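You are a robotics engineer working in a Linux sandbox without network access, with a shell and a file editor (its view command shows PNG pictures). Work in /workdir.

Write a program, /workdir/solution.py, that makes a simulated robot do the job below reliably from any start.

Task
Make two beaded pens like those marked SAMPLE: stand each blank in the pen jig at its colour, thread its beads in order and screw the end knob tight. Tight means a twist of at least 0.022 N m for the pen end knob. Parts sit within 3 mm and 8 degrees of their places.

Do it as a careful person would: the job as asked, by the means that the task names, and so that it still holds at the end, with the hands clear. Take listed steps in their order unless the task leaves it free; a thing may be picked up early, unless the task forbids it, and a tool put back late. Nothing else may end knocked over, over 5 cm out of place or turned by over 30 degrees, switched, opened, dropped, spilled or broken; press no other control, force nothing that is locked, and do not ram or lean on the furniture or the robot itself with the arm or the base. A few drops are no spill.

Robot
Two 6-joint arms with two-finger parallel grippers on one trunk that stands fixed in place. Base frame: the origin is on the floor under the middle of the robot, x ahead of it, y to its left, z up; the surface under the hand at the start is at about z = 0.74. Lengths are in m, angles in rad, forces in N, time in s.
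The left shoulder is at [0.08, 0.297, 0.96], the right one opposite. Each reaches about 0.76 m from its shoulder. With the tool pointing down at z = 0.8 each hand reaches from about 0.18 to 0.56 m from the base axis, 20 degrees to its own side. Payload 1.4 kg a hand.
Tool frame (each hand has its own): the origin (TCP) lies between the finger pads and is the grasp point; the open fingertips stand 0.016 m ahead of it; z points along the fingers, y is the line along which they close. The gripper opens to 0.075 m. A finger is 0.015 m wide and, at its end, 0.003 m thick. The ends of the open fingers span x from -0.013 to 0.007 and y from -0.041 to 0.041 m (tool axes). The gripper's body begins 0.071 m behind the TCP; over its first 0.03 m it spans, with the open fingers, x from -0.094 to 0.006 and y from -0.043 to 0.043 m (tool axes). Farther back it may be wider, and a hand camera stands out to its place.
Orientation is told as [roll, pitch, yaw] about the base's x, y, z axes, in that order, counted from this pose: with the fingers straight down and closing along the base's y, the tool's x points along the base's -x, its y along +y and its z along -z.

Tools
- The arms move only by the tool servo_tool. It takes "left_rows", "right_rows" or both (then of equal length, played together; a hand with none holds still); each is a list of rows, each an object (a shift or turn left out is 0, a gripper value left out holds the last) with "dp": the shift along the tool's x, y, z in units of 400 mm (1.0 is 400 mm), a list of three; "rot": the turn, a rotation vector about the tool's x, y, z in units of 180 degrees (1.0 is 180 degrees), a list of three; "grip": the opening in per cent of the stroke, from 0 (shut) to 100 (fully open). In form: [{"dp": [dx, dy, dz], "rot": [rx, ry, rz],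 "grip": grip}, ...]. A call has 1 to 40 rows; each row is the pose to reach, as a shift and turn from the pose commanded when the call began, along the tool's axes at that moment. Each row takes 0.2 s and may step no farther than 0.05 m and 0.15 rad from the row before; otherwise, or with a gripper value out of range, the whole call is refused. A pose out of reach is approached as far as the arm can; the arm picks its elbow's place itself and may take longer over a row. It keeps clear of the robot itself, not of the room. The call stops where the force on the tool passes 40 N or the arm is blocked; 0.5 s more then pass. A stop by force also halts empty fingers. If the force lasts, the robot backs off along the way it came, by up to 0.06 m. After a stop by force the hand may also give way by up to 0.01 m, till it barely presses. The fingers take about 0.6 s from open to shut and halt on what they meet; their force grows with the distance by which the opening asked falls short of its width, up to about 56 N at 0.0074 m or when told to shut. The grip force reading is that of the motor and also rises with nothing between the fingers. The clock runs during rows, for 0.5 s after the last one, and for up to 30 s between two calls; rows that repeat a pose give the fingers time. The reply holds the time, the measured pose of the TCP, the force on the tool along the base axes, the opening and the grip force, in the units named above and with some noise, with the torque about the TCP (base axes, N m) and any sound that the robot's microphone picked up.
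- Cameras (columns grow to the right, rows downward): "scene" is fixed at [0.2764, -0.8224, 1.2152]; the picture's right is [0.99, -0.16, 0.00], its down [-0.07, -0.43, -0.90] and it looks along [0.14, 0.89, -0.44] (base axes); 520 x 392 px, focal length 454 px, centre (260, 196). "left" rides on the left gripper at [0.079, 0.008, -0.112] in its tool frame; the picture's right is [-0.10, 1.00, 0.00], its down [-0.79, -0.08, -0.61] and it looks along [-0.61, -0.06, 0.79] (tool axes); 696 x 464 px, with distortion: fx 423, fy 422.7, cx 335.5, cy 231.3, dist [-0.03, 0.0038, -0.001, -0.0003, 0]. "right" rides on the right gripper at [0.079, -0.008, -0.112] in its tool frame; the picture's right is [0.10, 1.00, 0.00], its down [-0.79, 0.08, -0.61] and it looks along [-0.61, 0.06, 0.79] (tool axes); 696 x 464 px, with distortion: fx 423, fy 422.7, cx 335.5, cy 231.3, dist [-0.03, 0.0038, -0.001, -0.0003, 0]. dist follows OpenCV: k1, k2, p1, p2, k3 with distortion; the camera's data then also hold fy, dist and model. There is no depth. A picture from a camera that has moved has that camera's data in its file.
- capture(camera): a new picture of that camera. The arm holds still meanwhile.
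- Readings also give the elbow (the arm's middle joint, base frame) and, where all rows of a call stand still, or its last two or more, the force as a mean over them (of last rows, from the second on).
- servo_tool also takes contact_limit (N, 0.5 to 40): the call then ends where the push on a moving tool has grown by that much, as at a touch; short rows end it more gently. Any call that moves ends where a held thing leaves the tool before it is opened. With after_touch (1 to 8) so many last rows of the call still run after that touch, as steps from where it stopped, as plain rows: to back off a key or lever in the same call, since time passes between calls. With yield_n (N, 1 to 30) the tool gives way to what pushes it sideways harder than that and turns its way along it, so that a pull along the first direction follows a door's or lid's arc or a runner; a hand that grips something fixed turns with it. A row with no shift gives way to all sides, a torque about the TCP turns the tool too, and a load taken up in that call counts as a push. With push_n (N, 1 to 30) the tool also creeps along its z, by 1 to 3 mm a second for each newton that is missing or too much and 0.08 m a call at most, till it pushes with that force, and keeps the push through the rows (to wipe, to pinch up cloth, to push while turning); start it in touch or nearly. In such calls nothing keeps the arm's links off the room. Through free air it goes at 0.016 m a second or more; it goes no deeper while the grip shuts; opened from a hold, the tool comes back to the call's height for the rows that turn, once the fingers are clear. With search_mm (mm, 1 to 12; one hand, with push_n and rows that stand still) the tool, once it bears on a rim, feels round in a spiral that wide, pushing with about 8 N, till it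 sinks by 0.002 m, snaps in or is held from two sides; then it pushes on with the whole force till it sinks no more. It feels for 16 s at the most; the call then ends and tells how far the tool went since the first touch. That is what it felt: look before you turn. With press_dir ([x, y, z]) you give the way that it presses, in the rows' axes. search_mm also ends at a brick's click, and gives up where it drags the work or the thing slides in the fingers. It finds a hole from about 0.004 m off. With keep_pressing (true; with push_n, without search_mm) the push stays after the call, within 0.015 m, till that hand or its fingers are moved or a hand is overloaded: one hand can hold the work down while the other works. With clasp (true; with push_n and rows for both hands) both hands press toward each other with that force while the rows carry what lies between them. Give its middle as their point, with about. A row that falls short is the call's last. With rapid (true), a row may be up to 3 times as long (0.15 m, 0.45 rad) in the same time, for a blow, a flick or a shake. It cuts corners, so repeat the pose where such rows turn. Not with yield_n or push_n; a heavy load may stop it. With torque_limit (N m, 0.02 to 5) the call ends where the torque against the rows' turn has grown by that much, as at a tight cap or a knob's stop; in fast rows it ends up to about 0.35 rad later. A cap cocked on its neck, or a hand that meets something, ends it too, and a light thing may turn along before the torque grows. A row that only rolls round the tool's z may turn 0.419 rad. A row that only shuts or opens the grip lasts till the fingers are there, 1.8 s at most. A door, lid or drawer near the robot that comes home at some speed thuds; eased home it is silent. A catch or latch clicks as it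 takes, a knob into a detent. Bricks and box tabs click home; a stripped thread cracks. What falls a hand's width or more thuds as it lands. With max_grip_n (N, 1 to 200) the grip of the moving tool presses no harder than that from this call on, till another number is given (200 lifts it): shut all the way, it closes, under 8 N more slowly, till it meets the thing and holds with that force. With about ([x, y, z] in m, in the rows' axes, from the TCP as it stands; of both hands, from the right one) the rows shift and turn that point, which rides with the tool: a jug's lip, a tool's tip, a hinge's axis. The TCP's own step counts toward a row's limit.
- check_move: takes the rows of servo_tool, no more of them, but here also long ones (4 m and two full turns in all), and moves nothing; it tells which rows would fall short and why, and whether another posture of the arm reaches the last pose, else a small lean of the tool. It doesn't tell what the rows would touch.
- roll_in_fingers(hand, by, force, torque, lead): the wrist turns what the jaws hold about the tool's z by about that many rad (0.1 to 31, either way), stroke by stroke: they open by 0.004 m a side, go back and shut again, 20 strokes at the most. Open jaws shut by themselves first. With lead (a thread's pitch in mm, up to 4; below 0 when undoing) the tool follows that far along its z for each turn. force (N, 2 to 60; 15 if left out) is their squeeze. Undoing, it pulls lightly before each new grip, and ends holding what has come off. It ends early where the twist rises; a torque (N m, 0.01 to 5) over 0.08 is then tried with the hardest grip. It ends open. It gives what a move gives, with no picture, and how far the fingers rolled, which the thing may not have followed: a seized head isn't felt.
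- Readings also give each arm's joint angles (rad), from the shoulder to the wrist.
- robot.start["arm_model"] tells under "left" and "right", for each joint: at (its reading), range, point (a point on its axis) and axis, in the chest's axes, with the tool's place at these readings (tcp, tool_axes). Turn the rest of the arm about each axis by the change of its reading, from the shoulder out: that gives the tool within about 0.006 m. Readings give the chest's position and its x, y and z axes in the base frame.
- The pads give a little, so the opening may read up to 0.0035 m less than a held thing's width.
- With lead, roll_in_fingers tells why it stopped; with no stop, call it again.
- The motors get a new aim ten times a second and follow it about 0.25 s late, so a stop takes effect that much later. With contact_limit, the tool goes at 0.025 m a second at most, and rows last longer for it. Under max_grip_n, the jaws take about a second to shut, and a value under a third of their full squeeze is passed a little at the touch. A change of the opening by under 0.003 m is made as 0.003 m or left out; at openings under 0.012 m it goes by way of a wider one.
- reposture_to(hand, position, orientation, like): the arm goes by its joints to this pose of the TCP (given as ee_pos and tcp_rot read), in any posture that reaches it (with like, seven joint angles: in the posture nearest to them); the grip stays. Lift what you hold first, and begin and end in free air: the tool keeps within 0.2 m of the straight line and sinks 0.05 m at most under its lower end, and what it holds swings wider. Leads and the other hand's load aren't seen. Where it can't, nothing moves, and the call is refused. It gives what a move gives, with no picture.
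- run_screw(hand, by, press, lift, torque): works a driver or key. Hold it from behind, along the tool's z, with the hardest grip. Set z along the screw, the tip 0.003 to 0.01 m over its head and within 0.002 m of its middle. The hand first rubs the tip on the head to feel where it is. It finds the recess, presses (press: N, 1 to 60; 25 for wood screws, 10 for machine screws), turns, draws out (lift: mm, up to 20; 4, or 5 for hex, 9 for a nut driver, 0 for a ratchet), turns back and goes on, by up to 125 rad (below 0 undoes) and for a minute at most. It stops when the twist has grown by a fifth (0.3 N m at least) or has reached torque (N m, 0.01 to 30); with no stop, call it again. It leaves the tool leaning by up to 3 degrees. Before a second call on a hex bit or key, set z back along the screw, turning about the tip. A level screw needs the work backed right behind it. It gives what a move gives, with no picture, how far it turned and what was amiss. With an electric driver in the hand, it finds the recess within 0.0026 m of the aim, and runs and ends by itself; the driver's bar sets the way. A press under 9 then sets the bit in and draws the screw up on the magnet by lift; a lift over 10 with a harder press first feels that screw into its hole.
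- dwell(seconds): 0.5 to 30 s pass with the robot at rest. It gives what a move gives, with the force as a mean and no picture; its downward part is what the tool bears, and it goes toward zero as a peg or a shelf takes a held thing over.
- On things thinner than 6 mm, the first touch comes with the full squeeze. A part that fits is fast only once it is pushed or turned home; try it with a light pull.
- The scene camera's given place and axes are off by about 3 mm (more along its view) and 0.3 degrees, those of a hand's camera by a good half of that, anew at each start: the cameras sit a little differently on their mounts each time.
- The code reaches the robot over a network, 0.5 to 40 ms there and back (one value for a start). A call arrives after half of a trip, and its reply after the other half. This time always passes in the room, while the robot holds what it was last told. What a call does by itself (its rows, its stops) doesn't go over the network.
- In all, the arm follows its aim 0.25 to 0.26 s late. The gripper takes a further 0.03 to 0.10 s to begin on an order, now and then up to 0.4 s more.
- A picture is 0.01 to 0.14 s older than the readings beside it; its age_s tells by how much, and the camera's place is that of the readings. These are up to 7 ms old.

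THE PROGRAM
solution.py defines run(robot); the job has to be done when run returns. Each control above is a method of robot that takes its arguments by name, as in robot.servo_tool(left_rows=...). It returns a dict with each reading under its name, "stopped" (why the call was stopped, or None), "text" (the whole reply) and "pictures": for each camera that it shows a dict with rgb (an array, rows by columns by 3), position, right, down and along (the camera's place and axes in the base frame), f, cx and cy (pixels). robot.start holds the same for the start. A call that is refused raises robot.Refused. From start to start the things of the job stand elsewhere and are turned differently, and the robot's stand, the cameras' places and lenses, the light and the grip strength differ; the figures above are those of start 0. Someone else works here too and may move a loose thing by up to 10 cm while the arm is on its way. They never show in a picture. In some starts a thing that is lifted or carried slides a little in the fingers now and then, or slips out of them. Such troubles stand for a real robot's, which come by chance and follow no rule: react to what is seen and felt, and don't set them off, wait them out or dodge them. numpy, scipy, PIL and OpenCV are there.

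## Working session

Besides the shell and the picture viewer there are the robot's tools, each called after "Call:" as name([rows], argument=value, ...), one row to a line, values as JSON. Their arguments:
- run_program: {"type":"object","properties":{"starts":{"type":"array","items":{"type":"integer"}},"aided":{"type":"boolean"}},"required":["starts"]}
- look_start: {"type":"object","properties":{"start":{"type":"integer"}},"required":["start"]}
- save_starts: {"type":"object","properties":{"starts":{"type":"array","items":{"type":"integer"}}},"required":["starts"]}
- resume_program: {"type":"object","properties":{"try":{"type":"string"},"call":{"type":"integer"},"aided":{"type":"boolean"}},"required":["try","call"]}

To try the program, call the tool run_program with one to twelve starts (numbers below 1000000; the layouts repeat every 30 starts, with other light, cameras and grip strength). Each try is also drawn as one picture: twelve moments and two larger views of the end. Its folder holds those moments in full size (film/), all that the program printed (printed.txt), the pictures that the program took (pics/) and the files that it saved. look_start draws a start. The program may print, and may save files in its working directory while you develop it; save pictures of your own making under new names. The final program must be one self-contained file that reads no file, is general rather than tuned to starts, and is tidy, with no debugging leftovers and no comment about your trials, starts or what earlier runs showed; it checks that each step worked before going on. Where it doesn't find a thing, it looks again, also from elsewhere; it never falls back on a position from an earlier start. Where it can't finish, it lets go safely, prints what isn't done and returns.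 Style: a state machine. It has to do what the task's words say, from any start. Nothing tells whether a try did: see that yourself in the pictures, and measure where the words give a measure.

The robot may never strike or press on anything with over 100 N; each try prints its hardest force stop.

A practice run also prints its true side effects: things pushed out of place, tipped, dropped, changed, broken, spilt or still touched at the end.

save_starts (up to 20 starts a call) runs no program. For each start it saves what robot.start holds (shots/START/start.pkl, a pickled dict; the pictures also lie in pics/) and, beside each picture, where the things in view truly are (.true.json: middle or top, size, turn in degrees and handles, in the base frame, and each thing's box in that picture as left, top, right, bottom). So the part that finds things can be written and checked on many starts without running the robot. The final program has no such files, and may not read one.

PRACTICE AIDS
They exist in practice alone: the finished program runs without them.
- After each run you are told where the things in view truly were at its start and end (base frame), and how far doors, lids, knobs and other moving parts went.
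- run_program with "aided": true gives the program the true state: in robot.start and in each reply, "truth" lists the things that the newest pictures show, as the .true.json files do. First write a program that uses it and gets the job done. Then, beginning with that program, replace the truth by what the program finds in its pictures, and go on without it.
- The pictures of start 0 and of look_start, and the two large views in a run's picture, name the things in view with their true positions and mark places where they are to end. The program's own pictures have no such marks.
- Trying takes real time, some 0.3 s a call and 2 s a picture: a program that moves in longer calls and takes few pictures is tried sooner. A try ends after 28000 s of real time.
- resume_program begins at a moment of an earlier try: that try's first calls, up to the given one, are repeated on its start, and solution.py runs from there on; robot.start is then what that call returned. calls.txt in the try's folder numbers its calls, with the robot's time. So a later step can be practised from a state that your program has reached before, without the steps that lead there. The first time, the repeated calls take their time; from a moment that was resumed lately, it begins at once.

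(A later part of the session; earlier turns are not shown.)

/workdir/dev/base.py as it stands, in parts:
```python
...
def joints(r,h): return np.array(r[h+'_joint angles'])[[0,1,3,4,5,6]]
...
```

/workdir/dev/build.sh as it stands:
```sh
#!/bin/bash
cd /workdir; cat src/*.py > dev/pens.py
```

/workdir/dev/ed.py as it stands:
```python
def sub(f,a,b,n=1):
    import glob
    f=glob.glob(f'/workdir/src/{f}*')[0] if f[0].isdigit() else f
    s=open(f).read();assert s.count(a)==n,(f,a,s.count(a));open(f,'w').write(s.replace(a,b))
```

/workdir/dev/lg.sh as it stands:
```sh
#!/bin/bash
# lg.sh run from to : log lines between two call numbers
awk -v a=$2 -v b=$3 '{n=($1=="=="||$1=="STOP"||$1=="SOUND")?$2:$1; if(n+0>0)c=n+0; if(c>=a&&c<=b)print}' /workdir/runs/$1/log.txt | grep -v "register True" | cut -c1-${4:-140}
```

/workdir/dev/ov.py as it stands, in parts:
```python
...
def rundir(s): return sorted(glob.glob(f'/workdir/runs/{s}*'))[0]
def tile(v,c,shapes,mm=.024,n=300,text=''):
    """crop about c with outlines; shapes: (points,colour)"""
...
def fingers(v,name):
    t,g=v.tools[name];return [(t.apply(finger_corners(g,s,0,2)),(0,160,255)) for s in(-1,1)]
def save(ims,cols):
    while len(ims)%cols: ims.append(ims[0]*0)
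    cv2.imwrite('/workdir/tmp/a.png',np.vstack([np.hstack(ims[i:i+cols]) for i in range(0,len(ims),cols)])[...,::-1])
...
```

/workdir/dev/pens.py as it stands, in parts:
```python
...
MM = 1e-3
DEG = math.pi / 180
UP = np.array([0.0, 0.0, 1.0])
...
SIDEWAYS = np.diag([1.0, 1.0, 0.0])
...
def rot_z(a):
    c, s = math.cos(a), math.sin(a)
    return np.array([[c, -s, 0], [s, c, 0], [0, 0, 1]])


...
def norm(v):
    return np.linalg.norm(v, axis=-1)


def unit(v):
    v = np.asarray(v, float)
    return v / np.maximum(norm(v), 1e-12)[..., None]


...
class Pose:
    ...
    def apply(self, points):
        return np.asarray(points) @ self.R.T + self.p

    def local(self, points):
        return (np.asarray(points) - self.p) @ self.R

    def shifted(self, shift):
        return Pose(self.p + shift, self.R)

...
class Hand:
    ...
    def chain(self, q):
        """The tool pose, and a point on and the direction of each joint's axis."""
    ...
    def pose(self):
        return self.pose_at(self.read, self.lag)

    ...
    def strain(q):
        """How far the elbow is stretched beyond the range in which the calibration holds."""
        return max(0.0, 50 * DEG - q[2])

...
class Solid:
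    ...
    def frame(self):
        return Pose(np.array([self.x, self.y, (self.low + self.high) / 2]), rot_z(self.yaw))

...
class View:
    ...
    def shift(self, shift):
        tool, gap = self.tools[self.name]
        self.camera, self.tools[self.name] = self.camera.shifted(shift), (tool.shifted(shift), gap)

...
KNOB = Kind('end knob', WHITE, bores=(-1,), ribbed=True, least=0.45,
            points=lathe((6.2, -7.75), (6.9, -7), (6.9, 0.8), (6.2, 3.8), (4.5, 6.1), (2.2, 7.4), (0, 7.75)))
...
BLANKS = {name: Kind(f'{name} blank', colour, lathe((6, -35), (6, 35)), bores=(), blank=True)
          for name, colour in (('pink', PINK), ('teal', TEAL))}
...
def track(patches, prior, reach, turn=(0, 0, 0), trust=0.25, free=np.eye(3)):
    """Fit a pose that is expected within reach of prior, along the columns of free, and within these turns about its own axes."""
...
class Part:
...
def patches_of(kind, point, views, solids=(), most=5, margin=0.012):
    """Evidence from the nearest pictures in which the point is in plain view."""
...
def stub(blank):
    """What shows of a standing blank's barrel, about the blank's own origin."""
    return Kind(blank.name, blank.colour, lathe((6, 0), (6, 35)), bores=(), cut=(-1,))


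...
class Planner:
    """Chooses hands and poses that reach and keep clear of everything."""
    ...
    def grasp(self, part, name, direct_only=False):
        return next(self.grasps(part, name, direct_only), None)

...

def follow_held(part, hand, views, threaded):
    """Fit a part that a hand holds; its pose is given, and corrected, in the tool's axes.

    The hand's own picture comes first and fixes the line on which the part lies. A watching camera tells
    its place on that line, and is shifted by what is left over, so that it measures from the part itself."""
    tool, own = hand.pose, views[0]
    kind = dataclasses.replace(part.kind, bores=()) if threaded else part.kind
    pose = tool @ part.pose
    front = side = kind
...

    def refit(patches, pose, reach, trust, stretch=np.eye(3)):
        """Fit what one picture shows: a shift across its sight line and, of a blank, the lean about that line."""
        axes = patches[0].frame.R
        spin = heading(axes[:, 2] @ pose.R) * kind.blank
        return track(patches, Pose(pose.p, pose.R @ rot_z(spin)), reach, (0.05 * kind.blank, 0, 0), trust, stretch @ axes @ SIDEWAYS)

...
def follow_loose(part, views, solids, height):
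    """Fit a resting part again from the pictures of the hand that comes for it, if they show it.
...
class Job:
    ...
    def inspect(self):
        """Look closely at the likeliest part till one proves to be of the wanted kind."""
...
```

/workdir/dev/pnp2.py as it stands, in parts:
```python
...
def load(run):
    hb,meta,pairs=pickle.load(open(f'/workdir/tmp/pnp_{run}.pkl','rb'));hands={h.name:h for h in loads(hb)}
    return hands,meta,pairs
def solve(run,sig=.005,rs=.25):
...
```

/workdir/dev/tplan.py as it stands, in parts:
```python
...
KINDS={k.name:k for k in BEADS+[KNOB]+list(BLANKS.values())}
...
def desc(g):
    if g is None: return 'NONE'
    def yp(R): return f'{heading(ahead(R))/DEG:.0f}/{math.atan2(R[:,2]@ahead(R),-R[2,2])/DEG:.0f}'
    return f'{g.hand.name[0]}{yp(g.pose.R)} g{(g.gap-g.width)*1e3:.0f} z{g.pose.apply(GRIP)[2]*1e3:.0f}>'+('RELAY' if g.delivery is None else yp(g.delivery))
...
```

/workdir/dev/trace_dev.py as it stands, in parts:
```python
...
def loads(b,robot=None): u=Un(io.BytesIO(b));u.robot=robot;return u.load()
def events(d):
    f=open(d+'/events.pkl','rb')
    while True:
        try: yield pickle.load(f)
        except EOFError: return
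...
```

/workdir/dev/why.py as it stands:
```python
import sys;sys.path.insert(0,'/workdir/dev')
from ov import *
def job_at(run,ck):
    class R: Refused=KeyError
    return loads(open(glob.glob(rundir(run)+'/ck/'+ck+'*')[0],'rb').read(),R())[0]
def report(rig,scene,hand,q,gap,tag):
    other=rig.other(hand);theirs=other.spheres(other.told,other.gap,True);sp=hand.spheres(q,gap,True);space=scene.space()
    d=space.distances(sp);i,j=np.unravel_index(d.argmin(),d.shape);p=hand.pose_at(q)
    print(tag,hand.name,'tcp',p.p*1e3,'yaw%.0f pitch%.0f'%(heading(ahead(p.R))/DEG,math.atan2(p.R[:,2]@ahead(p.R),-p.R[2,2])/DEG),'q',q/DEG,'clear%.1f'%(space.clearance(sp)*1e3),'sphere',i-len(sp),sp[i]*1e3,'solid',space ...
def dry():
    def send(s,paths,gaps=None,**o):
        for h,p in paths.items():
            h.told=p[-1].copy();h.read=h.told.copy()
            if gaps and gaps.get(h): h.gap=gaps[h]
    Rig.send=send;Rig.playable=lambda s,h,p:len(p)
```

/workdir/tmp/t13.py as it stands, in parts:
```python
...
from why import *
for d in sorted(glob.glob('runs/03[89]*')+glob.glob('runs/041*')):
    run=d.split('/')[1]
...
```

Call:
run_program(starts=[50,41])

```text
start 50: the program ran to its end; ended at 79 s after 143 calls; force stops 0; side effects: none; picture: runs/042_start50/film.png
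truly, at the start (base frame, m): pink pen blank middle [0.635, 0.07, 0.827], turned -90.0 degrees; cream ball bead middle [0.55, -0.309, 0.748], turned -61.0 degrees; gold spacer bead middle [0.461, -0.394, 0.748], turned 113.0 degrees; red book bead middle [0.423, 0.124, 0.759], turned -119.0 degrees; gold spacer bead middle [0.495, -0.227, 0.752], turned -86.0 degrees; pink ball bead middle [0.37, -0.08, 0.748], turned -83.0 degrees; teal pen blank middle [0.635, 0.13, 0.827], turned -90.0 degrees; purple cube bead middle [0.49, 0.11, 0.747], turned -168.0 degrees; yellow daisy bead middle [0.533, -0.464, 0.745], turned 8.0 degrees; white barrel bead middle [0.313, -0.224, 0.75], turned -180.0 degrees; gold spacer bead middle [0.482, -0.274, 0.752], turned 59.0 degrees; green ball bead middle [0.621, -0.077, 0.748], turned 40.0 degrees; pen end knob middle [0.532, 0.187, 0.748], turned -87.0 degrees; pen end knob middle [0.324, 0.078, 0.756], turned -112.0 degrees; blue ball bead middle [0.383, 0.196, 0.756], turned -120.0 degrees; bead board middle [0.37, 0.124, 0.746], turned -120.0 degrees
truly, at the end (base frame, m): pink pen blank middle [0.635, 0.07, 0.827], turned -90.0 degrees; cream ball bead middle [0.55, -0.309, 0.748], turned -61.0 degrees; gold spacer bead middle [0.461, -0.394, 0.748], turned 113.0 degrees; red book bead middle [0.423, 0.124, 0.759], turned -119.0 degrees; gold spacer bead middle [0.495, -0.227, 0.752], turned -86.0 degrees; pink ball bead middle [0.37, -0.08, 0.748], turned -83.0 degrees; teal pen blank middle [0.635, 0.13, 0.827], turned -90.0 degrees; purple cube bead middle [0.49, 0.11, 0.747], turned -168.0 degrees; yellow daisy bead middle [0.533, -0.464, 0.745], turned 8.0 degrees; white barrel bead middle [0.313, -0.224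, 0.75], turned -180.0 degrees; gold spacer bead middle [0.482, -0.274, 0.752], turned 59.0 degrees; green ball bead middle [0.621, -0.077, 0.748], turned 40.0 degrees; pen end knob middle [0.532, 0.187, 0.748], turned -87.0 degrees; pen end knob middle [0.324, 0.078, 0.756], turned -112.0 degrees; blue ball bead middle [0.383, 0.196, 0.756], turned -120.0 degrees; letter l block middle [0.453, 0.345, 0.752], turned -94.0 degrees
right [-0. -0.  0.]

start 41: the program ran to its end; ended at 77 s after 143 calls; force stops 0; side effects: none; picture: runs/042_start41/film.png
truly, at the start (base frame, m): pink pen blank middle [0.6, -0.01, 0.827], turned -107.0 degrees; cream ball bead middle [0.471, -0.28, 0.749], turned 45.0 degrees; gold spacer bead middle [0.368, -0.286, 0.752], turned -119.0 degrees; red book bead middle [0.43, 0.18, 0.749], turned -166.0 degrees; gold spacer bead middle [0.552, -0.155, 0.744], turned -173.0 degrees; pink ball bead middle [0.521, 0.101, 0.748], turned -95.0 degrees; teal pen blank middle [0.617, 0.048, 0.827], turned -107.0 degrees; purple cube bead middle [0.469, 0.092, 0.747], turned -75.0 degrees; yellow daisy bead middle [0.546, -0.257, 0.745], turned 81.0 degrees; white barrel bead middle [0.445, -0.184, 0.758], turned -15.0 degrees; gold spacer bead middle [0.413, -0.206, 0.752], turned -119.0 degrees; green ball bead middle [0.532, 0.045, 0.748], turned 25.0 degrees; pen end knob middle [0.387, 0.231, 0.756], turned -84.0 degrees; pen end knob middle [0.349, 0.134, 0.756], turned -84.0 degrees; blue ball bead middle [0.339, 0.226, 0.756], turned -84.0 degrees; bead board middle [0.37, 0.16, 0.746], turned -84.0 degrees
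truly, at the end (base frame, m): pink pen blank middle [0.6, -0.01, 0.827], turned -107.0 degrees; cream ball bead middle [0.471, -0.28, 0.749], turned 45.0 degrees; gold spacer bead middle [0.368, -0.286, 0.752], turned -119.0 degrees; red book bead middle [0.43, 0.18, 0.749], turned -166.0 degrees; gold spacer bead middle [0.552, -0.155, 0.744], turned -173.0 degrees; pink ball bead middle [0.521, 0.101, 0.748], turned -95.0 degrees; teal pen blank middle [0.617, 0.048, 0.827], turned -107.0 degrees; purple cube bead middle [0.469, 0.092, 0.747], turned -75.0 degrees; yellow daisy bead middle [0.546, -0.257, 0.745], turned 81.0 degrees; white barrel bead middle [0.445, -0.184, 0.758], turned -15.0 degrees; gold spacer bead middle [0.413, -0.206, 0.752], turned -119.0 degrees; pen end knob middle [0.387, 0.231, 0.756], turned -84.0 degrees; pen end knob middle [0.349, 0.134, 0.756], turned -84.0 degrees; blue ball bead middle [0.339, 0.226, 0.756], turned -84.0 degrees; letter f block middle [0.453, 0.335, 0.752], turned -95.0 degrees; pen blank holder middle [0.609, 0.019, 0.76], turned -107.0 degrees
right [0. 0. 0.]
```

```bash
cd /workdir && cp runs/042_start50/pnp.pkl tmp/pnp_x50.pkl; cp runs/042_start41/pnp.pkl tmp/pnp_x41.pkl; cat > tmp/t14.py <<'EOT'
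import sys;sys.path.insert(0,'/workdir/dev')
from pnp2 import *
for run in sys.argv[1:]:
    hands,meta,x,n,sd=solve(run,.008);h=hands['right'];print(h.shift*1e3,h.offsets/DEG)
    for (c,nm,(q,lag,g)),d,k,s in list(zip(meta,x,n,sd))[28:]:
        t,p,ax=h.chain(q);J=np.vstack([np.cross(ax,t.p-p).T,ax.T]);dq=np.linalg.solve(J,np.r_[h.shift,0,0,0])
        Rz=rot_z(q[0]);
        if s[3:].max()<.003 and q[2]<75*DEG: print(f'q{(q/DEG).round().astype(int)} n{k:4d} S{h.shift@Rz*1e3} dp{d[3:]@Rz*1e3} rot{d[:3]@Rz/DEG} dq{dq[:4]/DEG}')
EOT
python tmp/t14.py x50 x41
```

```text
[-20.1  -1.8   8.3] [ 0.   0.2 -0.  -5.6 -0.   1.9]
q[35 28 71 41 90  0] n 901 S[-17.5  10.1   8.3] dp[-2.   1.5  1.4] rot[-0.  -0.1  0.1] dq[ 1.3 -4.3  4.6 -0.3]
q[35 33 63 44 90  0] n 928 S[-17.4  10.1   8.3] dp[-2.1  1.2  1.6] rot[-0.  -0.2  0.2] dq[ 1.2 -4.7  5.5 -0.8]
q[35 38 56 46 90  0] n 840 S[-17.4  10.1   8.3] dp[-3.2  2.   1.3] rot[-0.  -0.1  0.2] dq[ 1.2 -5.1  6.5 -1.4]
q[35 40 52 48 90  0] n 711 S[-17.4  10.2   8.3] dp[-1.3  1.   0.8] rot[-0.  -0.1  0.2] dq[ 1.2 -5.4  7.3 -1.8]
q[35 44 46 50 90  0] n 713 S[-17.4  10.2   8.3] dp[ 1.1 -1.6  0.1] rot[-0.   0.   0.1] dq[ 1.2 -6.1  8.6 -2.6]
q[35 46 41 52 90  0] n 642 S[-17.4  10.2   8.3] dp[ 2.6 -3.5 -0.1] rot[ 0.   0.1 -0.1] dq[ 1.2 -6.9 10.3 -3.5]
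q[35 50 35 55 90  1] n 646 S[-17.4  10.2   8.3] dp[ 6.  -6.3 -1.8] rot[-0.   0.1 -0.1] dq[ 1.2 -8.2 13.1 -4.9]
q[35 52 31 57 91  1] n 714 S[-17.4  10.2   8.3] dp[ 7.5 -8.3 -2.6] rot[ 0.   0.1 -0.2] dq[ 1.1 -9.8 16.5 -6.7]
q[35 54 26 59 90  0] n 773 S[-17.4  10.2   8.3] dp[ 10.2 -12.   -3.5] rot[ 0.1  0.2 -0.4] dq[  1.1 -13.   22.9 -10. ]
q[35 56 23 60 90  0] n 755 S[-17.4  10.2   8.3] dp[ 11.3 -13.5  -3.4] rot[ 0.   0.2 -0.4] dq[  1.1 -16.2  29.5 -13.3]
q[35 53 30 57 90  0] n 723 S[-17.5  10.    8.3] dp[  8.7 -10.8  -3.9] rot[ 0.   0.3 -0.4] dq[  1.1 -10.1  17.2  -7. ]
q[34 44 45 51 90  0] n 598 S[-17.6   9.9   8.3] dp[ 3.5 -6.7 -1.9] rot[ 0.1  0.1 -0.4] dq[ 1.1 -6.3  9.  -2.8]
q[35 34 62 44 90  0] n 887 S[-17.5  10.    8.3] dp[-1.7  0.2  0.4] rot[-0.1 -0.1  0. ] dq[ 1.2 -4.7  5.7 -0.9]
[20.4  1.9  3.5] [-0.1  0.4  0.3  3.5 -0.4 -3.3]
q[35 28 71 40 90  0] n 689 S[ 17.8 -10.1   3.5] dp[2.8 0.2 1.7] rot[-0.2 -0.2  0.1] dq[-1.3  4.6 -7.8  3.1]
q[35 34 63 43 90  0] n 696 S[ 17.8 -10.1   3.5] dp[2.4 0.1 1.5] rot[-0.1 -0.2  0.2] dq[-1.2  5.2 -9.   3.8]
q[35 38 56 46 90  0] n 449 S[ 17.8 -10.1   3.5] dp[2.7 0.3 2.5] rot[-0.1 -0.2  0.1] dq[ -1.2   5.9 -10.5   4.6]
q[35 41 50 48 90  0] n 339 S[ 17.8 -10.1   3.5] dp[1.4 0.3 1.9] rot[-0.1 -0.2  0.1] dq[ -1.2   6.6 -12.    5.5]
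q[35 44 45 51 90  0] n 365 S[ 17.8 -10.1   3.5] dp[0.7 0.4 0.5] rot[-0. -0.  0.] dq[ -1.2   7.6 -14.2   6.6]
q[35 47 41 52 90  0] n 397 S[ 17.8 -10.1   3.5] dp[-0.8  0.5 -0.7] rot[ 0.   0.1 -0. ] dq[ -1.2   8.7 -16.4   7.7]
q[35 49 35 55 90  0] n 427 S[ 17.8 -10.1   3.5] dp[-2.7  0.6 -2.1] rot[ 0.1  0.3 -0.1] dq[ -1.1  10.6 -20.3   9.7]
q[35 52 31 57 90  0] n 381 S[ 17.8 -10.1   3.5] dp[-3.2  0.6 -3.3] rot[ 0.2  0.4 -0.1] dq[ -1.1  13.2 -25.8  12.5]
q[35 54 27 59 90  0] n 407 S[ 17.8 -10.2   3.5] dp[-5.   0.4 -4.2] rot[ 0.3  0.5 -0.2] dq[ -1.1  16.8 -33.2  16.3]
q[35 57 22 61 90 -1] n 389 S[ 17.7 -10.2   3.5] dp[-5.9 -0.4 -5.8] rot[ 0.3  0.6 -0.2] dq[ -1.1  27.9 -55.8  27.9]
q[35 53 30 57 90  0] n 404 S[ 17.8 -10.1   3.5] dp[-3.9 -0.5 -5.2] rot[ 0.2  0.4 -0.2] dq[ -1.1  13.7 -26.9  13.1]
q[35 45 45 51 90  0] n 329 S[ 17.8 -10.1   3.5] dp[ 1.1 -1.1 -1.1] rot[ 0.   0.  -0.1] dq[ -1.2   7.6 -14.2   6.6]
q[35 34 61 44 90  0] n 628 S[ 17.8 -10.1   3.5] dp[ 3.5 -0.4  2.4] rot[-0.1 -0.3  0. ] dq[-1.2  5.3 -9.3  4. ]
q[ 0 30 70 40 70  0] n 153 S[20.4  1.8  3.5] dp[1.5 1.2 2.5] rot[ 0. -0. -0.] dq[ 0.2  5.4 -8.9  3.5]
q[ 0 35 62 43 70  0] n 115 S[20.4  1.8  3.5] dp[1.5 1.4 2.5] rot[ 0.  -0.1  0. ] dq[  0.2   6.  -10.4   4.3]
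q[ 0 39 55 46 70  0] n 103 S[20.4  1.9  3.5] dp[1.9 1.1 2.6] rot[ 0.  -0.1  0.1] dq[  0.2   6.8 -12.1   5.3]
q[ 0 54 29 57 70  0] n  50 S[20.4  1.9  3.5] dp[-6.6 -7.7 -7.7] rot[-0.   0.1 -0. ] dq[  0.2  16.3 -31.9  15.5]
q[ 0 36 61 43 70  0] n 130 S[20.4  2.   3.5] dp[ 1.8 -0.9  1.8] rot[ 0.  -0.  -0.1] dq[  0.2   6.1 -10.6   4.5]
```

```bash
cd /workdir && ls runs/042_start50 runs/042_start50/pics | head -20; cat > tmp/t15.py <<'EOT'
import sys;sys.path.insert(0,'/workdir/dev')
from pnp2 import *
import json
for run in ('50','41'):
    hands,meta,x,n,sd=solve('x'+run,.012,1.0);h=hands['right']
    for (c,nm,(q,lag,g)),d,k,s in list(zip(meta,x,n,sd))[28:43]:
        Rz=rot_z(q[0]);print(f'q{(q/DEG).round(2).tolist()} lag{lag:.1f} dp{d[3:]@Rz*1e3} rot{d[:3]@Rz/DEG} sd{s[3:]*1e3}')
EOT
python tmp/t15.py
```

```text
runs/042_start50:
calls.txt
film
film.png
pics
pnp.pkl
printed.txt
solution.py

runs/042_start50/pics:
000_left.json
000_left.png
000_right.json
000_right.png
000_scene.json
000_scene.png
004_left.json
004_left.png
005_right.json
005_right.png
q[34.79, 9.97, 95.64, 34.72, 89.99, -0.02] lag1.0 dp[-1.2  2.6  0.7] rot[-0.  -0.2  0.1] sd[2.3 2.2 2.1]
q[34.82, 21.5, 80.81, 37.65, 89.97, 0.09] lag1.0 dp[-1.7  3.   2.1] rot[-0.1 -0.1  0.2] sd[2.1 2.2 2. ]
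q[35.03, 28.2, 71.11, 40.6, 90.07, 0.19] lag1.0 dp[-1.5  2.4  1.7] rot[-0.1 -0.1  0.1] sd[2.3 2.  1.8]
q[35.1, 33.39, 62.91, 43.6, 90.1, 0.22] lag1.0 dp[-2.   2.6  1.6] rot[-0.1 -0.2  0.1] sd[2.3 2.1 1.8]
q[35.08, 37.6, 56.09, 46.13, 90.16, 0.28] lag0.8 dp[-2.8  2.8  1.5] rot[-0.1 -0.1  0.2] sd[2.3 2.1 1.8]
q[35.29, 40.42, 51.53, 47.78, 90.32, 0.39] lag1.0 dp[-0.5  1.6  1.2] rot[-0.1 -0.   0.2] sd[2.4 2.1 1.9]
q[35.33, 43.59, 45.87, 50.27, 90.33, 0.42] lag1.0 dp[ 1.5 -0.8  0.5] rot[-0.1  0.   0. ] sd[2.3 2.  1.9]
q[35.31, 46.5, 40.78, 52.46, 90.37, 0.41] lag0.9 dp[ 2.7 -2.5  0.4] rot[-0.1  0.1 -0.2] sd[2.4 2.  1.9]
q[35.46, 49.55, 35.08, 55.14, 90.44, 0.52] lag1.0 dp[ 5.9 -5.2 -1.1] rot[-0.1  0.1 -0.2] sd[2.5 2.2 2. ]
q[35.5, 51.83, 30.69, 57.08, 90.56, 0.54] lag1.0 dp[ 7.1 -7.  -1.5] rot[ 0.   0.2 -0.4] sd[2.5 2.  1.9]
q[35.35, 54.39, 26.04, 59.2, 90.39, 0.42] lag-0.3 dp[  9.8 -10.6  -2.3] rot[ 0.1  0.3 -0.6] sd[2.4 2.1 1.8]
q[35.29, 55.82, 23.31, 60.48, 90.41, 0.45] lag-0.8 dp[ 10.4 -11.8  -2.2] rot[-0.   0.3 -0.7] sd[2.3 2.  1.8]
q[34.85, 52.64, 30.49, 57.37, 90.16, 0.22] lag-1.0 dp[ 8.1 -9.4 -3. ] rot[-0.   0.4 -0.6] sd[2.3 2.1 1.8]
q[34.41, 44.33, 44.99, 50.58, 89.8, -0.14] lag-1.0 dp[ 2.8 -5.1 -1.1] rot[ 0.   0.2 -0.5] sd[2.5 2.2 2. ]
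q[34.72, 34.33, 61.89, 43.7, 89.78, -0.14] lag1.0 dp[-1.5  1.4  0.7] rot[-0.1 -0.1 -0. ] sd[2.3 2.2 1.9]
q[34.96, 9.94, 95.68, 34.35, 89.84, -0.17] lag1.0 dp[0.7 1.8 2.2] rot[-0.3 -0.2  0.2] sd[2.  1.8 1.8]
q[34.88, 21.61, 80.73, 37.3, 89.75, -0.18] lag0.2 dp[2.  0.7 2.6] rot[-0.3 -0.3  0.1] sd[1.9 1.8 1.7]
q[34.91, 28.41, 71.01, 40.22, 89.76, -0.16] lag0.6 dp[3.1 0.2 1.9] rot[-0.2 -0.2  0.2] sd[1.9 1.8 1.7]
q[34.91, 33.5, 63.03, 43.09, 89.76, -0.15] lag0.6 dp[2.7 0.2 1.6] rot[-0.2 -0.2  0.2] sd[2.  1.8 1.8]
q[34.91, 37.82, 55.96, 45.94, 89.78, -0.14] lag0.6 dp[2.5 0.4 2. ] rot[-0.2 -0.2  0.2] sd[2.  1.8 1.8]
q[34.91, 41.1, 50.45, 48.12, 89.78, -0.13] lag0.6 dp[1.8 0.4 1.7] rot[-0.2 -0.2  0.2] sd[2.2 1.9 1.9]
q[34.91, 44.22, 44.73, 50.75, 89.76, -0.29] lag0.5 dp[0.6 0.6 0.6] rot[-0.1 -0.   0.1] sd[2.1 1.9 1.8]
q[34.97, 46.67, 40.62, 52.43, 89.82, -0.32] lag1.0 dp[-1.   0.6 -0.5] rot[0.  0.1 0. ] sd[2.2 1.9 1.9]
q[34.9, 49.43, 35.41, 54.85, 89.83, -0.42] lag0.3 dp[-3.1  0.8 -1.6] rot[ 0.1  0.3 -0.1] sd[2.3 1.9 2. ]
q[35.03, 51.98, 30.8, 56.91, 89.92, -0.41] lag1.0 dp[-3.4  0.7 -2.7] rot[ 0.2  0.5 -0.1] sd[2.4 1.9 1.9]
q[35.1, 53.92, 26.97, 58.7, 90.01, -0.48] lag1.0 dp[-5.7  0.6 -3.4] rot[ 0.3  0.6 -0.2] sd[2.3 2.  1.8]
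q[35.16, 56.71, 21.6, 61.32, 89.99, -0.5] lag1.0 dp[-5.8 -0.5 -5.2] rot[ 0.4  0.7 -0.3] sd[2.3 1.9 1.9]
q[35.03, 53.08, 30.17, 57.49, 89.92, -0.29] lag-0.1 dp[-4.2 -0.3 -4.1] rot[ 0.2  0.6 -0.3] sd[2.7 1.9 2. ]
q[34.89, 44.59, 44.79, 50.8, 89.78, 0.0] lag-1.0 dp[ 1.1 -0.8 -0.7] rot[-0.   0.1 -0.1] sd[2.2 1.9 1.8]
q[35.02, 34.12, 61.48, 43.89, 89.81, 0.15] lag0.2 dp[ 3.2 -0.3  2.2] rot[-0.2 -0.3  0.1] sd[2.1 1.8 1.8]
```

```bash
cd /workdir && ls runs/042_start50/pics/*right.json | sed -n 20,24p; cat $(ls runs/042_start50/pics/*right.json | sed -n 26p); echo; cat > tmp/t16.py <<'EOT'
import sys;sys.path.insert(0,'/workdir/dev')
from pnp2 import *
import json
for run in ('50','41'):
    hands,meta,pairs=load('x'+run);h=hands['right']
    fs=sorted(glob.glob(f'runs/042_start{run}/pics/*_right.json'))[1:];ms=[m for m in meta if m[1]=='right']
    print(len(fs),len(ms))
    for f,(c,nm,(q,lag,g)) in list(zip(fs,ms))[14:29]:
        d=json.load(open(f));t=h.chain(q)[0];print((q/DEG).round(),t.local(d['position'])*1e3,d.get('age_s'))
EOT
python tmp/t16.py; sed -n 60,64p runs/042_start50/calls.txt | cut -c1-400
```

```text
runs/042_start50/pics/064_right.json
runs/042_start50/pics/066_right.json
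runs/042_start50/pics/068_right.json
runs/042_start50/pics/071_right.json
runs/042_start50/pics/073_right.json
{"position": [0.4358, -0.0424, 1.0361], "right": [-0.6269, 0.7766, -0.0629], "down": [0.1237, 0.179, 0.9761], "along": [0.7692, 0.6041, -0.2083], "f": 423.0, "cx": 335.5, "cy": 231.3, "fy": 422.7, "dist": [-0.03, 0.0038, -0.001, -0.0003, 0], "model": "radial", "age_s": 0.022}
62 62
[35. 10. 96. 35. 90. -0.] [  78.7   -7.6 -112. ] 0.022
[35. 21. 81. 38. 90.  0.] [  78.9   -8.  -111.8] 0.027
[35. 28. 71. 41. 90.  0.] [  79.1   -7.8 -111.7] 0.041
[35. 33. 63. 44. 90.  0.] [  78.8   -7.8 -112. ] 0.046
[35. 38. 56. 46. 90.  0.] [  78.8   -8.  -111.9] 0.051
[35. 40. 52. 48. 90.  0.] [  78.9   -8.  -111.7] 0.022
[35. 44. 46. 50. 90.  0.] [  78.8   -8.  -112.1] 0.027
[35. 46. 41. 52. 90.  0.] [  78.7   -7.7 -112.3] 0.041
[35. 50. 35. 55. 90.  1.] [  78.8   -7.9 -112.2] 0.046
[35. 52. 31. 57. 91.  1.] [  79.    -8.  -111.9] 0.017
[35. 54. 26. 59. 90.  0.] [  79.1   -7.9 -111.9] 0.022
[35. 56. 23. 60. 90.  0.] [  78.9   -7.7 -111.9] 0.027
[35. 53. 30. 57. 90.  0.] [  78.8   -7.7 -111.9] 0.042
[34. 44. 45. 51. 90. -0.] [  78.9   -7.5 -111.9] 0.046
[35. 34. 62. 44. 90. -0.] [  79.1   -7.7 -111.8] 0.051
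62 62
[35. 10. 96. 34. 90. -0.] [  79.4   -7.3 -112. ] 0.04
[35. 22. 81. 37. 90. -0.] [  79.5   -7.5 -111.7] 0.021
[35. 28. 71. 40. 90. -0.] [  79.3   -7.5 -111.6] 0.046
[35. 34. 63. 43. 90. -0.] [  79.4   -7.3 -112. ] 0.028
[35. 38. 56. 46. 90. -0.] [  79.3   -7.4 -111.8] 0.043
[35. 41. 50. 48. 90. -0.] [  79.3   -7.6 -111.8] 0.025
[35. 44. 45. 51. 90. -0.] [  79.5   -7.4 -111.9] 0.04
[35. 47. 41. 52. 90. -0.] [  79.4   -7.7 -111.7] 0.032
[35. 49. 35. 55. 90. -0.] [  79.6   -7.2 -111.8] 0.047
[35. 52. 31. 57. 90. -0.] [  79.4   -7.6 -111.8] 0.029
[35. 54. 27. 59. 90. -0.] [  79.3   -7.3 -111.7] 0.044
[35. 57. 22. 61. 90. -1.] [  79.4   -7.2 -111.8] 0.026
[35. 53. 30. 57. 90. -0.] [  79.5   -7.4 -111.7] 0.018
[35. 45. 45. 51. 90.  0.] [  79.6   -7.1 -111.3] 0.033
[35. 34. 61. 44. 90.  0.] [  79.6   -7.6 -111.9] 0.048
60 45.3 s servo_tool
61 45.4 s capture
62 46.1 s servo_tool
63 46.1 s capture
64 46.8 s servo_tool
```

```bash
cd /workdir && cat dev/tplan2.py; cat dev/picks.py | head -30; ls shots | head -40 | tr '\n' ' '; ls tmp | tr '\n' ' '
```

```text
from why import *
import tplan,time
def scenes():
    for n in (0,1,2,5,8,10,11,16,17,18,22,28):
        sc,parts=pickle.load(open(f'/workdir/tmp/scene{n}.pkl','rb'));sc.parts=[Part(tplan.KINDS[k],p,q) for k,p,q in parts];yield n,sc
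    for d in sorted(glob.glob('/workdir/runs/0[2-9]*/ck')):
        if d.split('/')[-2]<'028': continue
        f=sorted(glob.glob(d+'/*_choose.pkl'),key=lambda f:int(os.path.basename(f).split('_')[0]))
        if f: yield d.split('/')[-2],job_at(d.split('/')[-2],os.path.basename(f[0])).scene
REC={n:[tplan.KINDS[k] for k in r] for n,r in tplan.REC.items()}
if __name__=='__main__':
  for n,sc in scenes():
    if len(sys.argv)>1 and str(n) not in sys.argv[1:]: continue
    pl=Planner(tplan.R(),sc);t0=time.time();out=[]
    for p in sc.parts:
        name=next((n for n in REC if p.kind in REC[n]),None)
        if p.kind.blank: out.append(tplan.desc(pl.grasp(p,p.kind.name.split()[0])))
        elif name and p.quality>(1 if p.kind is not KNOB else .7) and norm(p.pose.p[:2]-[.5,-.05])<.42:
            if pl.hemmed_in(p,name,REC): out.append(f'HEM {p.kind.name} {p.pose.p*1e3} '+tplan.desc(pl.grasp(p,name)))
    print(n,'t%.0f'%(time.time()-t0),' | '.join(out),flush=True)
import sys,glob,re,collections
rows=collections.defaultdict(list)
for pat in sys.argv[1:]:
  for f in sorted(glob.glob(f'/workdir/runs/{pat}*/log.txt')):
    L=open(f).read().split('\n');run=f.split('/')[-2]
    for i,l in enumerate(L):
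        if l.startswith('==') and ' pick ' in l:
            blk=[]
            for m in L[i+1:]:
                if m.startswith('=='): break
                blk.append(m)
            step=re.search(r"\('(\w+)', (-?\d)\)",l);n,k=step[1],int(step[2])
            kind={'pink':['cream','gold','book','gold','ball','knob','blank'],'teal':['cube','daisy','barrel','gold','ball','knob','blank']}[n][k]
            g=next((m.strip()[6:] for m in blk if 'grasp' in m),'');gr=next((m.split('grip')[1] for m in blk if ' grip ' in m),'')
            h=next((re.sub(r'seen\S+ ','',m.split('n1')[1]) for m in blk if 'follow_held' in m),'');lo=[m for m in blk if 'follow_loose' in m];se=[m for m in blk if 'settle' in m]
            rows[kind].append(f"{run[:3]}/{run[9:]}:{l.split()[1]} {g} |{gr} |{h} | {lo[-1].split(' e')[-1] if lo else ''} {se[-1].split('miss')[1] if se else ''}")
for k,v in rows.items():
    print(k);print(*[re.sub(' +',' ',x) for x in v],sep='\n')
0 1 10 11 12 13 14 15 16 17 18 19 2 20 21 22 23 24 25 26 27 28 29 3 4 5 6 7 8 9 K.pkl W.pkl a.png a0.png a11.png b.png ba_028_start3.pkl ba_028_start4.pkl ba_028_start7.pkl ba_028_start9.pkl c1.py c2.py c3.py c4.py c5.py c6.py c7.py c8.py e1.py e2.py e3.py e4.py e5.py kf.pkl kfit2.py kin0.py knobs.pkl looks.pkl loose.pkl m0.png m1.png m8.png mask.png mont.py mos.pkl o0.txt o1.txt o2.txt obs.pkl pnp_041_start50.pkl pnp_x41.pkl pnp_x50.pkl s0big.png scene0.pkl scene1.pkl scene10.pkl scene11.pkl scene16.pkl scene17.pkl scene18.pkl scene2.pkl scene22.pkl scene28.pkl scene5.pkl scene8.pkl scenes0.png scenes1.png scenes2.png stats.py stats2.py t.py t1.py t10.py t11.py t12.py t13.py t14.py t15.py t16.py t2.py t3.py t4.py t5.py t6.py t7.py t8.py t9.py tscene.txt v1.py 
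```

```bash
cd /workdir && cat dev/tplan.py | head -40; python - <<'EOT'
import json,glob
d=json.load(open(glob.glob('/workdir/shots/20/**/*scene.true.json',recursive=True)[0]));print(type(d));
L=d if isinstance(d,list) else d.get('things') or d
print([ (t['name'],t['centre']) for t in L][:60]);print(L[3])
EOT
```

```text
import sys;sys.path.insert(0,'/workdir/dev')
from data import *
import time
KINDS={k.name:k for k in BEADS+[KNOB]+list(BLANKS.values())}
REC={'pink':['cream ball','gold spacer','red book','gold spacer','pink ball','end knob'],'teal':['purple cube','yellow daisy','white barrel','gold spacer','green ball','end knob']}
class R:
    def __init__(s): s.hands=[Hand(n,np.array([0,0,.96])) for n in('left','right')]
    def other(s,h): return s.hands[1] if h is s.hands[0] else s.hands[0]
def desc(g):
    if g is None: return 'NONE'
    def yp(R): return f'{heading(ahead(R))/DEG:.0f}/{math.atan2(R[:,2]@ahead(R),-R[2,2])/DEG:.0f}'
    return f'{g.hand.name[0]}{yp(g.pose.R)} g{(g.gap-g.width)*1e3:.0f} z{g.pose.apply(GRIP)[2]*1e3:.0f}>'+('RELAY' if g.delivery is None else yp(g.delivery))
if __name__=='__main__':
  for n in sys.argv[1:]:
    sc,parts=pickle.load(open(f'/workdir/tmp/scene{n}.pkl','rb'));sc.parts=[Part(KINDS[k],p,q) for k,p,q in parts];rig=R();pl=Planner(rig,sc);out=[];t0=time.time()
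    for name,k in [(n_,n_+' blank') for n_ in BLANKS]+[(n_,k) for n_ in REC for k in REC[n_]]:
        c=[p for p in sc.parts if p.kind.name==k]
        if not c: out.append(k+' missing');continue
        p=max(c,key=lambda p:p.quality);g=pl.grasp(p,name);out.append(k.split()[0][:4]+':'+desc(g));sc.parts.remove(p)
        if 'blank' in k: sc.pens[name]=[]
        else: sc.pens[name].append(p.kind)
        if k=='end knob':
            w,sl,a,b,h=pl.screwing(name);out.append(f'[{w.name[0]} p{sl/DEG:.0f} {a/DEG:.0f}..{b/DEG:.0f} hold {heading(ahead(h.R))/DEG:.0f}]')
    print(n,'y%.2f'%sc.holes['pink'][1],'t%.0f'%(time.time()-t0),' | '.join(out))
<class 'dict'>
[('pink pen blank', [0.635, 0.07, 0.827]), ('cream ball bead', [0.55, -0.309, 0.748]), ('gold spacer bead', [0.461, -0.394, 0.748]), ('red book bead', [0.423, 0.124, 0.759]), ('gold spacer bead', [0.495, -0.227, 0.752]), ('pink ball bead', [0.37, -0.08, 0.748]), ('teal pen blank', [0.635, 0.13, 0.827]), ('purple cube bead', [0.49, 0.11, 0.747]), ('yellow daisy bead', [0.533, -0.464, 0.745]), ('white barrel bead', [0.313, -0.224, 0.75]), ('gold spacer bead', [0.482, -0.274, 0.752]), ('green ball bead', [0.621, -0.077, 0.748]), ('pen end knob', [0.532, 0.187, 0.748]), ('pen end knob', [0.324, 0.078, 0.756]), ('blue ball bead', [0.383, 0.196, 0.756]), ('bead board', [0.37, 0.124, 0.746])]
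{'name': 'red book bead', 'centre': [0.423, 0.124, 0.759], 'size': [0.018, 0.012, 0.022], 'yaw': -119.0, 'tilt': 0, 'foot_top_z': [0.748, 0.77], 'box': [123, 220, 136, 230]}
```

```bash
cd /workdir && cat > tmp/e1.py <<'EOT'
import sys;sys.path.insert(0,'dev')
from ed import sub
sub('20','''        """How far the elbow is stretched beyond the range in which the calibration holds."""
        return max(0.0, 50 * DEG - q[2])
''','''        """How far the tool may be from where it is thought to be because the elbow is stretched."""
        return max(0.0, 55 - q[2] / DEG) * 0.6 * MM
''')
sub('30','+ 4 * hand.strain(q)','+ 120 * hand.strain(q)')
sub('70','- 2 * hand.strain(joints[-1])','- 150 * hand.strain(joints[-1])')
sub('70','- 2 * hand.strain(q)','- 200 * hand.strain(q)')
EOT
python tmp/e1.py; sh dev/build.sh; cat > dev/tplan3.py <<'EOT'
from why import *
import tplan,time,json
from multiprocessing import Pool
def scenes():
    out={}
    for n in (0,1,2,5,8,10,11,16,17,18,22,28):
        sc,parts=pickle.load(open(f'/workdir/tmp/scene{n}.pkl','rb'));sc.parts=[Part(tplan.KINDS[k],p,q) for k,p,q in parts];out[n]=sc
    for d in sorted(glob.glob('/workdir/runs/0[2-9]*/ck')):
        run=d.split('/')[-2]
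        if run<'028': continue
        f=sorted(glob.glob(d+'/*_choose.pkl'),key=lambda f:int(os.path.basename(f).split('_')[0]))
        if f and int(os.path.basename(f[0]).split('_')[0])<80: out[int(run.split('start')[1])%30]=job_at(run,os.path.basename(f[0])).scene
    return out
REC={n:[tplan.KINDS[k] for k in r] for n,r in tplan.REC.items()}
S=scenes()
def one(n):
    sc=S[n];pl=Planner(tplan.R(),sc);out=[]
    for name,k in [(n_,BLANKS[n_]) for n_ in BLANKS]+[(n_,k) for n_ in REC for k in REC[n_][:-1]]+[(n_,KNOB) for n_ in REC]:
        c=[p for p in sc.parts if p.kind is k]
        if not c: out.append(k.name+' missing');continue
        p=max(c,key=lambda p:p.quality);g=pl.grasp(p,name);sc.parts.remove(p)
        e=g and g.hand.solve(g.pose.shifted(p.pose.p))[2]/DEG
        if not g or e<52 or g.delivery is None: out.append(f'{k.name} {(p.pose.p[:2]*1e3).round()} {tplan.desc(g)} e{e or 0:.0f}')
        if k.blank: sc.pens[name]=[]
        else: sc.pens[name].append(k)
    return f'{n} '+' | '.join(out)
if __name__=='__main__':
    with Pool(2) as p:
        for l in p.imap(one,[int(a) for a in sys.argv[1:]] or sorted(S)): print(l,flush=True)
EOT
cd dev; time python tplan3.py
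```

```text
0 
1 
2 end knob [495. 214.] r40/50 g14 z3>78/50 e48
3 
4 green ball [545. -14.] NONE e0
5 end knob [483. 191.] l-10/25 g12 z3>RELAY e107
7 gold spacer [ 463. -308.] r-70/20 g12 z5>RELAY e102 | green ball [566. -22.] NONE e0
8 cream ball [ 530. -257.] r0/25 g12 z1>RELAY e96
10 
11 end knob [719. 480.] NONE e0
16 white barrel [577. -83.] r30/25 g12 z1>RELAY e57 | green ball [559.  18.] l90/-30 g12 z2>RELAY e50
17 
18 gold spacer [ 481. -168.] r-80/0 g7 z6>RELAY e85 | white barrel [ 456. -144.] r5/45 g12 z1>RELAY e131
20 end knob [531. 189.] r50/50 g14 z1>78/50 e45
22 end knob [490. 219.] l4/25 g12 z1>RELAY e107
28 green ball [624. -83.] l-15/50 g12 z1>RELAY e34 | end knob [538. 169.] r40/50 g14 z3>79/50 e52
real	1m1.303s
user	2m0.057s
sys	0m0.072s
```

```bash
cd /workdir && sh dev/lg.sh 041_start52 621 640 200 | head -20; cat > tmp/e1.py <<'EOT'
import sys;sys.path.insert(0,'dev')
from ed import sub
sub('70','''        ups = [UP] + [sign * part.R[:, i] for sign in (-1, 1) for i in ((0, 1, 2) if held.kind.square else (2,))]
        if held.kind.blank:
            ups = [unit(np.cross(part.R[:, 2], np.cross(part.R[:, 2], tool.R[:, 2])))]
''','''        ups = [] if held.kind.square else [unit(np.cross(part.R[:, 2], np.cross(part.R[:, 2], tool.R[:, 2])))]
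        if not held.kind.blank:
            ups += [UP] + [sign * part.R[:, i] for sign in (-1, 1) for i in ((0, 1, 2) if held.kind.square else (2,))]
''')
sub('75','''    patches = patches_of(kind, part.pose.p, views, solids, margin=0.014)
''','''    patches = patches_of(kind, part.pose.p, views, solids, margin=0.022)
''')
sub('75','''    near = track(patches[:1], fit.pose, 0.006, trust=0.15, free=patches[0].frame.R @ SIDEWAYS)
''','''    near, far = (track(patches[:1], fit.pose, reach, trust=0.0009 / reach, free=patches[0].frame.R @ SIDEWAYS) for reach in (0.006, 0.018))
    near = far if far.quality > max(near.quality + 0.4, 1.0) else near
''')
EOT
python tmp/e1.py; sh dev/build.sh; cat > tmp/t17.py <<'EOT'
import sys;sys.path.insert(0,'/workdir/dev')
from ov import *
from multiprocessing import Pool
cv2.setNumThreads(1)
def one(d):
    out=[];n=0
    for c,st,name,b,r in events(d):
        if name=='follow_loose':
            try: a,k=loads(b);r=loads(r)
            except Exception as e: return f'{d} {e}'
            n+=1
            try: new=follow_loose(*a)
            except Setback: new=None
            if (new is None)!=(r is None) or new and norm(new.p-r.p)>.002:
                out.append(f'  {c} {a[0].kind.name} old {r and near(a[1],a[0].kind,r.p)} new {new and near(a[1],a[0].kind,new.p)}')
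    return '\n'.join([f'{d} {n}']+out)
with Pool(2) as p:
    for l in p.imap(one,sorted(glob.glob('runs/041*')+glob.glob('runs/039*'))): print(l,flush=True)
EOT
time python tmp/t17.py
```

```text
   621 shows_part teal 4 True
== 621 inspect ('pink', 5) t724 real740
   629 locate cream ball None
   629 locate white barrel None
   629 locate end knob None
   635 locate cream ball None
   635 locate white barrel None
   635 locate end knob None
inspect: the end knob is no longer where it was
== 635 recover ('pink', 5) t741 real752
runs/039_start61 45
  627 end knob old e[-1.  -4.  -0.8] T0 new e[ 0.4 -0.8 -1.1] T0
runs/039_start62 45
  70 pink blank old e[ 2.5  0.3 -1. ] T0 new e[ 0.6 -0.8 -4.9] T0
runs/039_start63 42
  716 end knob old e[0.7 5.3 1.4] T0 new e[-0.6  3.8  1.7] T0
runs/039_start65 54
  114 teal blank old e[ 4.1  1.2 -0.3] T0 new e[ 0.2  0.1 -5.1] T0
runs/039_start70 42
runs/039_start76 50
  759 end knob old e[-1.8 -4.1 -5. ] T0 new e[ 0.7 -0.6 -0.4] T0
  767 end knob old e[-3.  -5.8 -4.1] T0 new e[ 0.4 -0.4 -0.5] T0
  772 end knob old e[-3.9 -7.2 -3.6] T0 new e[ 0.7 -0.5 -0.4] T0
  1327 end knob old e[-2.6 -6.3 -0.8] T90 new None
  1329 end knob old e[-1.6 -6.  -1.7] T90 new None
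  1334 end knob old e[-1.5 -7.6 -4.1] T90 new None
  1339 end knob old e[-2.  -8.5 -3.9] T90 new None
runs/039_start78 56
  772 end knob old e[1.4 5.9 1.1] T0 new e[-1.4  3.8  2.3] T0
  855 end knob old e[-4.8  1.6 -5.4] T0 new e[-3.4  2.8 -1.6] T0
  863 end knob old e[-5.8  0.5 -8.2] T0 new e[-3.6  2.5 -1.4] T0
  870 end knob old e[-8.  -1.3 -7.4] T0 new e[-3.5  2.9 -1.5] T0
  1130 end knob old e[ 2.8 -1.2  1.3] T90 new None
  1133 end knob old e[ 2.7 -1.7  1. ] T90 new None
  1221 end knob old e[ 2.4 -0.4  1. ] T90 new None
  1223 end knob old e[ 2.5 -0.7  1.3] T90 new None
  1226 end knob old e[ 2.6 -1.   1.2] T90 new None
runs/039_start97 30
  148 teal blank old e[ 1.3  7.3 -3.4] T0 new e[-4.2 14.4  2.9] T0
  151 teal blank old e[ 3.1  9.3 -3.9] T0 new e[-3.3 15.4 -3.6] T0
runs/041_start41 28
runs/041_start47 42
runs/041_start50 26
  114 teal blank old e[-1.1 -0.3 -3. ] T0 new e[-10.7  11.7  -8.1] T0
  117 teal blank old None new e[-10.8  11.5  -5.6] T0
  179 teal blank old e[0.7 3.  0.4] T3 new e[-9.5 14.4  2.3] T3
  184 teal blank old None new e[-8.4 17.1 -8.9] T3
  246 teal blank old e[ 0.9  1.1 -3.7] T4 new e[-9.4 13.8  2.7] T4
  251 teal blank old None new e[ -9.9  16.5 -10.5] T4
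  313 teal blank old None new e[-8.6 13.8  1.9] T5
  375 teal blank old None new e[-8.8 14.3  6.1] T5
runs/041_start52 46
real	0m52.444s
user	1m32.584s
sys	0m2.572s
```

```bash
cd /workdir && cat > tmp/t18.py <<'EOT'
import sys;sys.path.insert(0,'/workdir/dev')
from ov import *
ims=[]
for c,st,name,b,r in events(rundir('039_start97')):
    if name=='follow_loose' and c in(148,151):
        a,k=loads(b);r=loads(r);new=follow_loose(*a);v=a[1][-1];P_=stub(a[0].kind).points
        ims.append(tile(v,r.p+.02*UP,fingers(v,v.name)+[(r.apply(P_),(255,0,255)),(new.apply(P_),(0,255,0))],.05,text=str((v.arms[v.name][0]/DEG).round()[2])))
for c,st,name,b,r in events(rundir('041_start52')):
    if name=='locate' and c==629:
        a,k=loads(b);print(a[2]);ims+=[tile(v,a[2],[],.05) for v in a[3]];break
save(ims,4)
EOT
rm -f tmp/a.png; python tmp/t18.py; sh dev/lg.sh 039_start97 140 156 160
```

```text
[0.5 0.2 0.7]
   141 locate_blank q1.30 e[-0.1  0.7 -1. ] T0
== 141 pick ('teal', -1) t195 real324
   grasp right 40/70 g26 z24>20/70
   146 follow_loose d[ 8.   5.6 -3.6] e[ 7.9  6.3 -4.6] T0
   147 settle n1 miss[ 0.6 -2.3  4.1]
   148 follow_loose d[ 1.4  6.6 -2.4] e[ 1.3  7.3 -3.4] T0
   150 settle n2 miss[ 0.2 -0.4 -1. ]
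   151 follow_loose d[ 1.9  2.1 -0.5] e[ 3.1  9.3 -3.9] T0
   154 settle n3 miss[ 0.  -0.9 -1.3]
   155 follow_loose d[-5.   5.5 -0. ] e[-1.8 14.8 -3.9] T0
```

View /workdir/tmp/a.png

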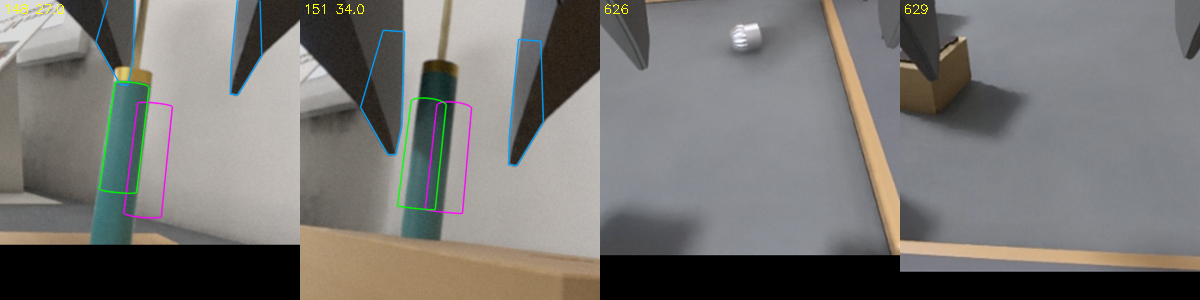

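```bash
cd /workdir && cat > tmp/t19.py <<'EOT'
import sys;sys.path.insert(0,'/workdir/dev')
from ov import *
import inspect,pens
from multiprocessing import Pool
cv2.setNumThreads(1)
src=inspect.getsource(follow_held).replace("    def refit(","    if part.kind is CREAM:\n        front = dataclasses.replace(kind, colour=ANY_COLOUR)\n\n    def refit(").replace('def follow_held','def fh2')
exec(src,pens.__dict__)
def one(d):
    out=[]
    for c,st,name,b,r in events(d):
        if name=='follow_held':
            a,k=loads(b)
            if a[0].kind is not CREAM: continue
            f1=follow_held(*a) if len(a)>3 else follow_held(*a,False);p1=a[0].pose.p
            a,k=loads(b);f2=pens.fh2(*a);p2=a[0].pose.p
            out.append(f'{c}:{f1.quality:.1f}/{f2.quality:.1f}/{norm(p1-p2)*1e3:.1f}')
    return d[5:]+' '+' '.join(out)
with Pool(2) as p:
    for l in p.imap(one,sorted(glob.glob('runs/041*')+glob.glob('runs/03[89]*'))): print(l,flush=True)
EOT
time python tmp/t19.py; rm -f tmp/a.png; python dev/ov.py 4 follow_held 041_start41:462-471
```

```text
038_start60 180:1.6/1.1/0.1 188:1.3/1.3/0.2 194:1.3/1.4/0.0 201:1.1/1.3/0.3 204:0.7/0.9/0.1
038_start67 253:1.9/1.1/0.1 261:1.7/1.4/0.1 271:1.6/1.3/0.1 274:1.2/0.9/0.1
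039_start61 168:1.9/1.0/0.1 176:1.7/1.4/0.1 181:1.5/1.3/0.2 184:1.2/1.0/0.1
039_start62 171:0.9/1.1/0.2 179:1.1/1.4/0.2 187:0.7/1.2/0.1 190:0.5/0.9/0.2 194:1.1/1.4/0.1 200:0.7/1.2/0.1 203:0.4/0.9/0.5
039_start63 165:1.9/1.0/0.1 173:2.0/1.1/0.1 182:2.0/1.2/0.0 185:1.8/0.9/0.1
039_start65 169:1.9/1.1/0.1 177:1.4/1.3/0.1 181:1.4/1.3/0.1 184:1.0/0.9/0.4
039_start70 156:2.0/1.2/0.1 164:1.2/1.2/0.3 168:1.1/1.1/0.2 176:1.1/1.1/0.2 179:0.9/0.9/0.2
039_start76 151:2.0/1.3/0.2 160:1.7/1.4/0.1 168:1.4/1.3/0.1 171:1.0/0.9/0.3
039_start78 515:2.0/1.1/0.1 523:1.9/1.3/0.0 529:1.6/1.3/0.2 532:1.3/0.9/0.1
039_start97 202:1.8/0.8/0.7 210:2.2/1.4/0.2 215:2.0/1.3/0.1 224:1.8/1.2/0.1 227:1.4/0.8/0.2
041_start41 165:2.5/1.6/0.0 454:1.9/1.3/0.1 462:0.3/1.2/0.0 471:0.2/1.2/0.1
041_start47 154:1.8/1.4/0.3 162:1.5/1.2/0.1 167:1.6/1.3/0.4 172:1.6/1.3/0.3 175:1.2/1.1/0.2
041_start50 443:1.7/1.3/0.0 451:1.5/1.4/0.1 456:1.3/1.3/0.1 465:1.3/1.3/0.2 468:0.9/0.9/0.1
041_start52 153:1.9/1.3/0.2 161:1.4/1.3/0.1 165:1.3/1.2/0.3 174:1.3/1.2/0.2 179:1.3/1.2/0.2 182:1.0/0.9/0.1 186:1.4/1.3/0.0 193:1.3/1.1/0.3 196:1.0/0.9/0.5
real	0m15.646s
user	0m24.369s
sys	0m2.942s
```

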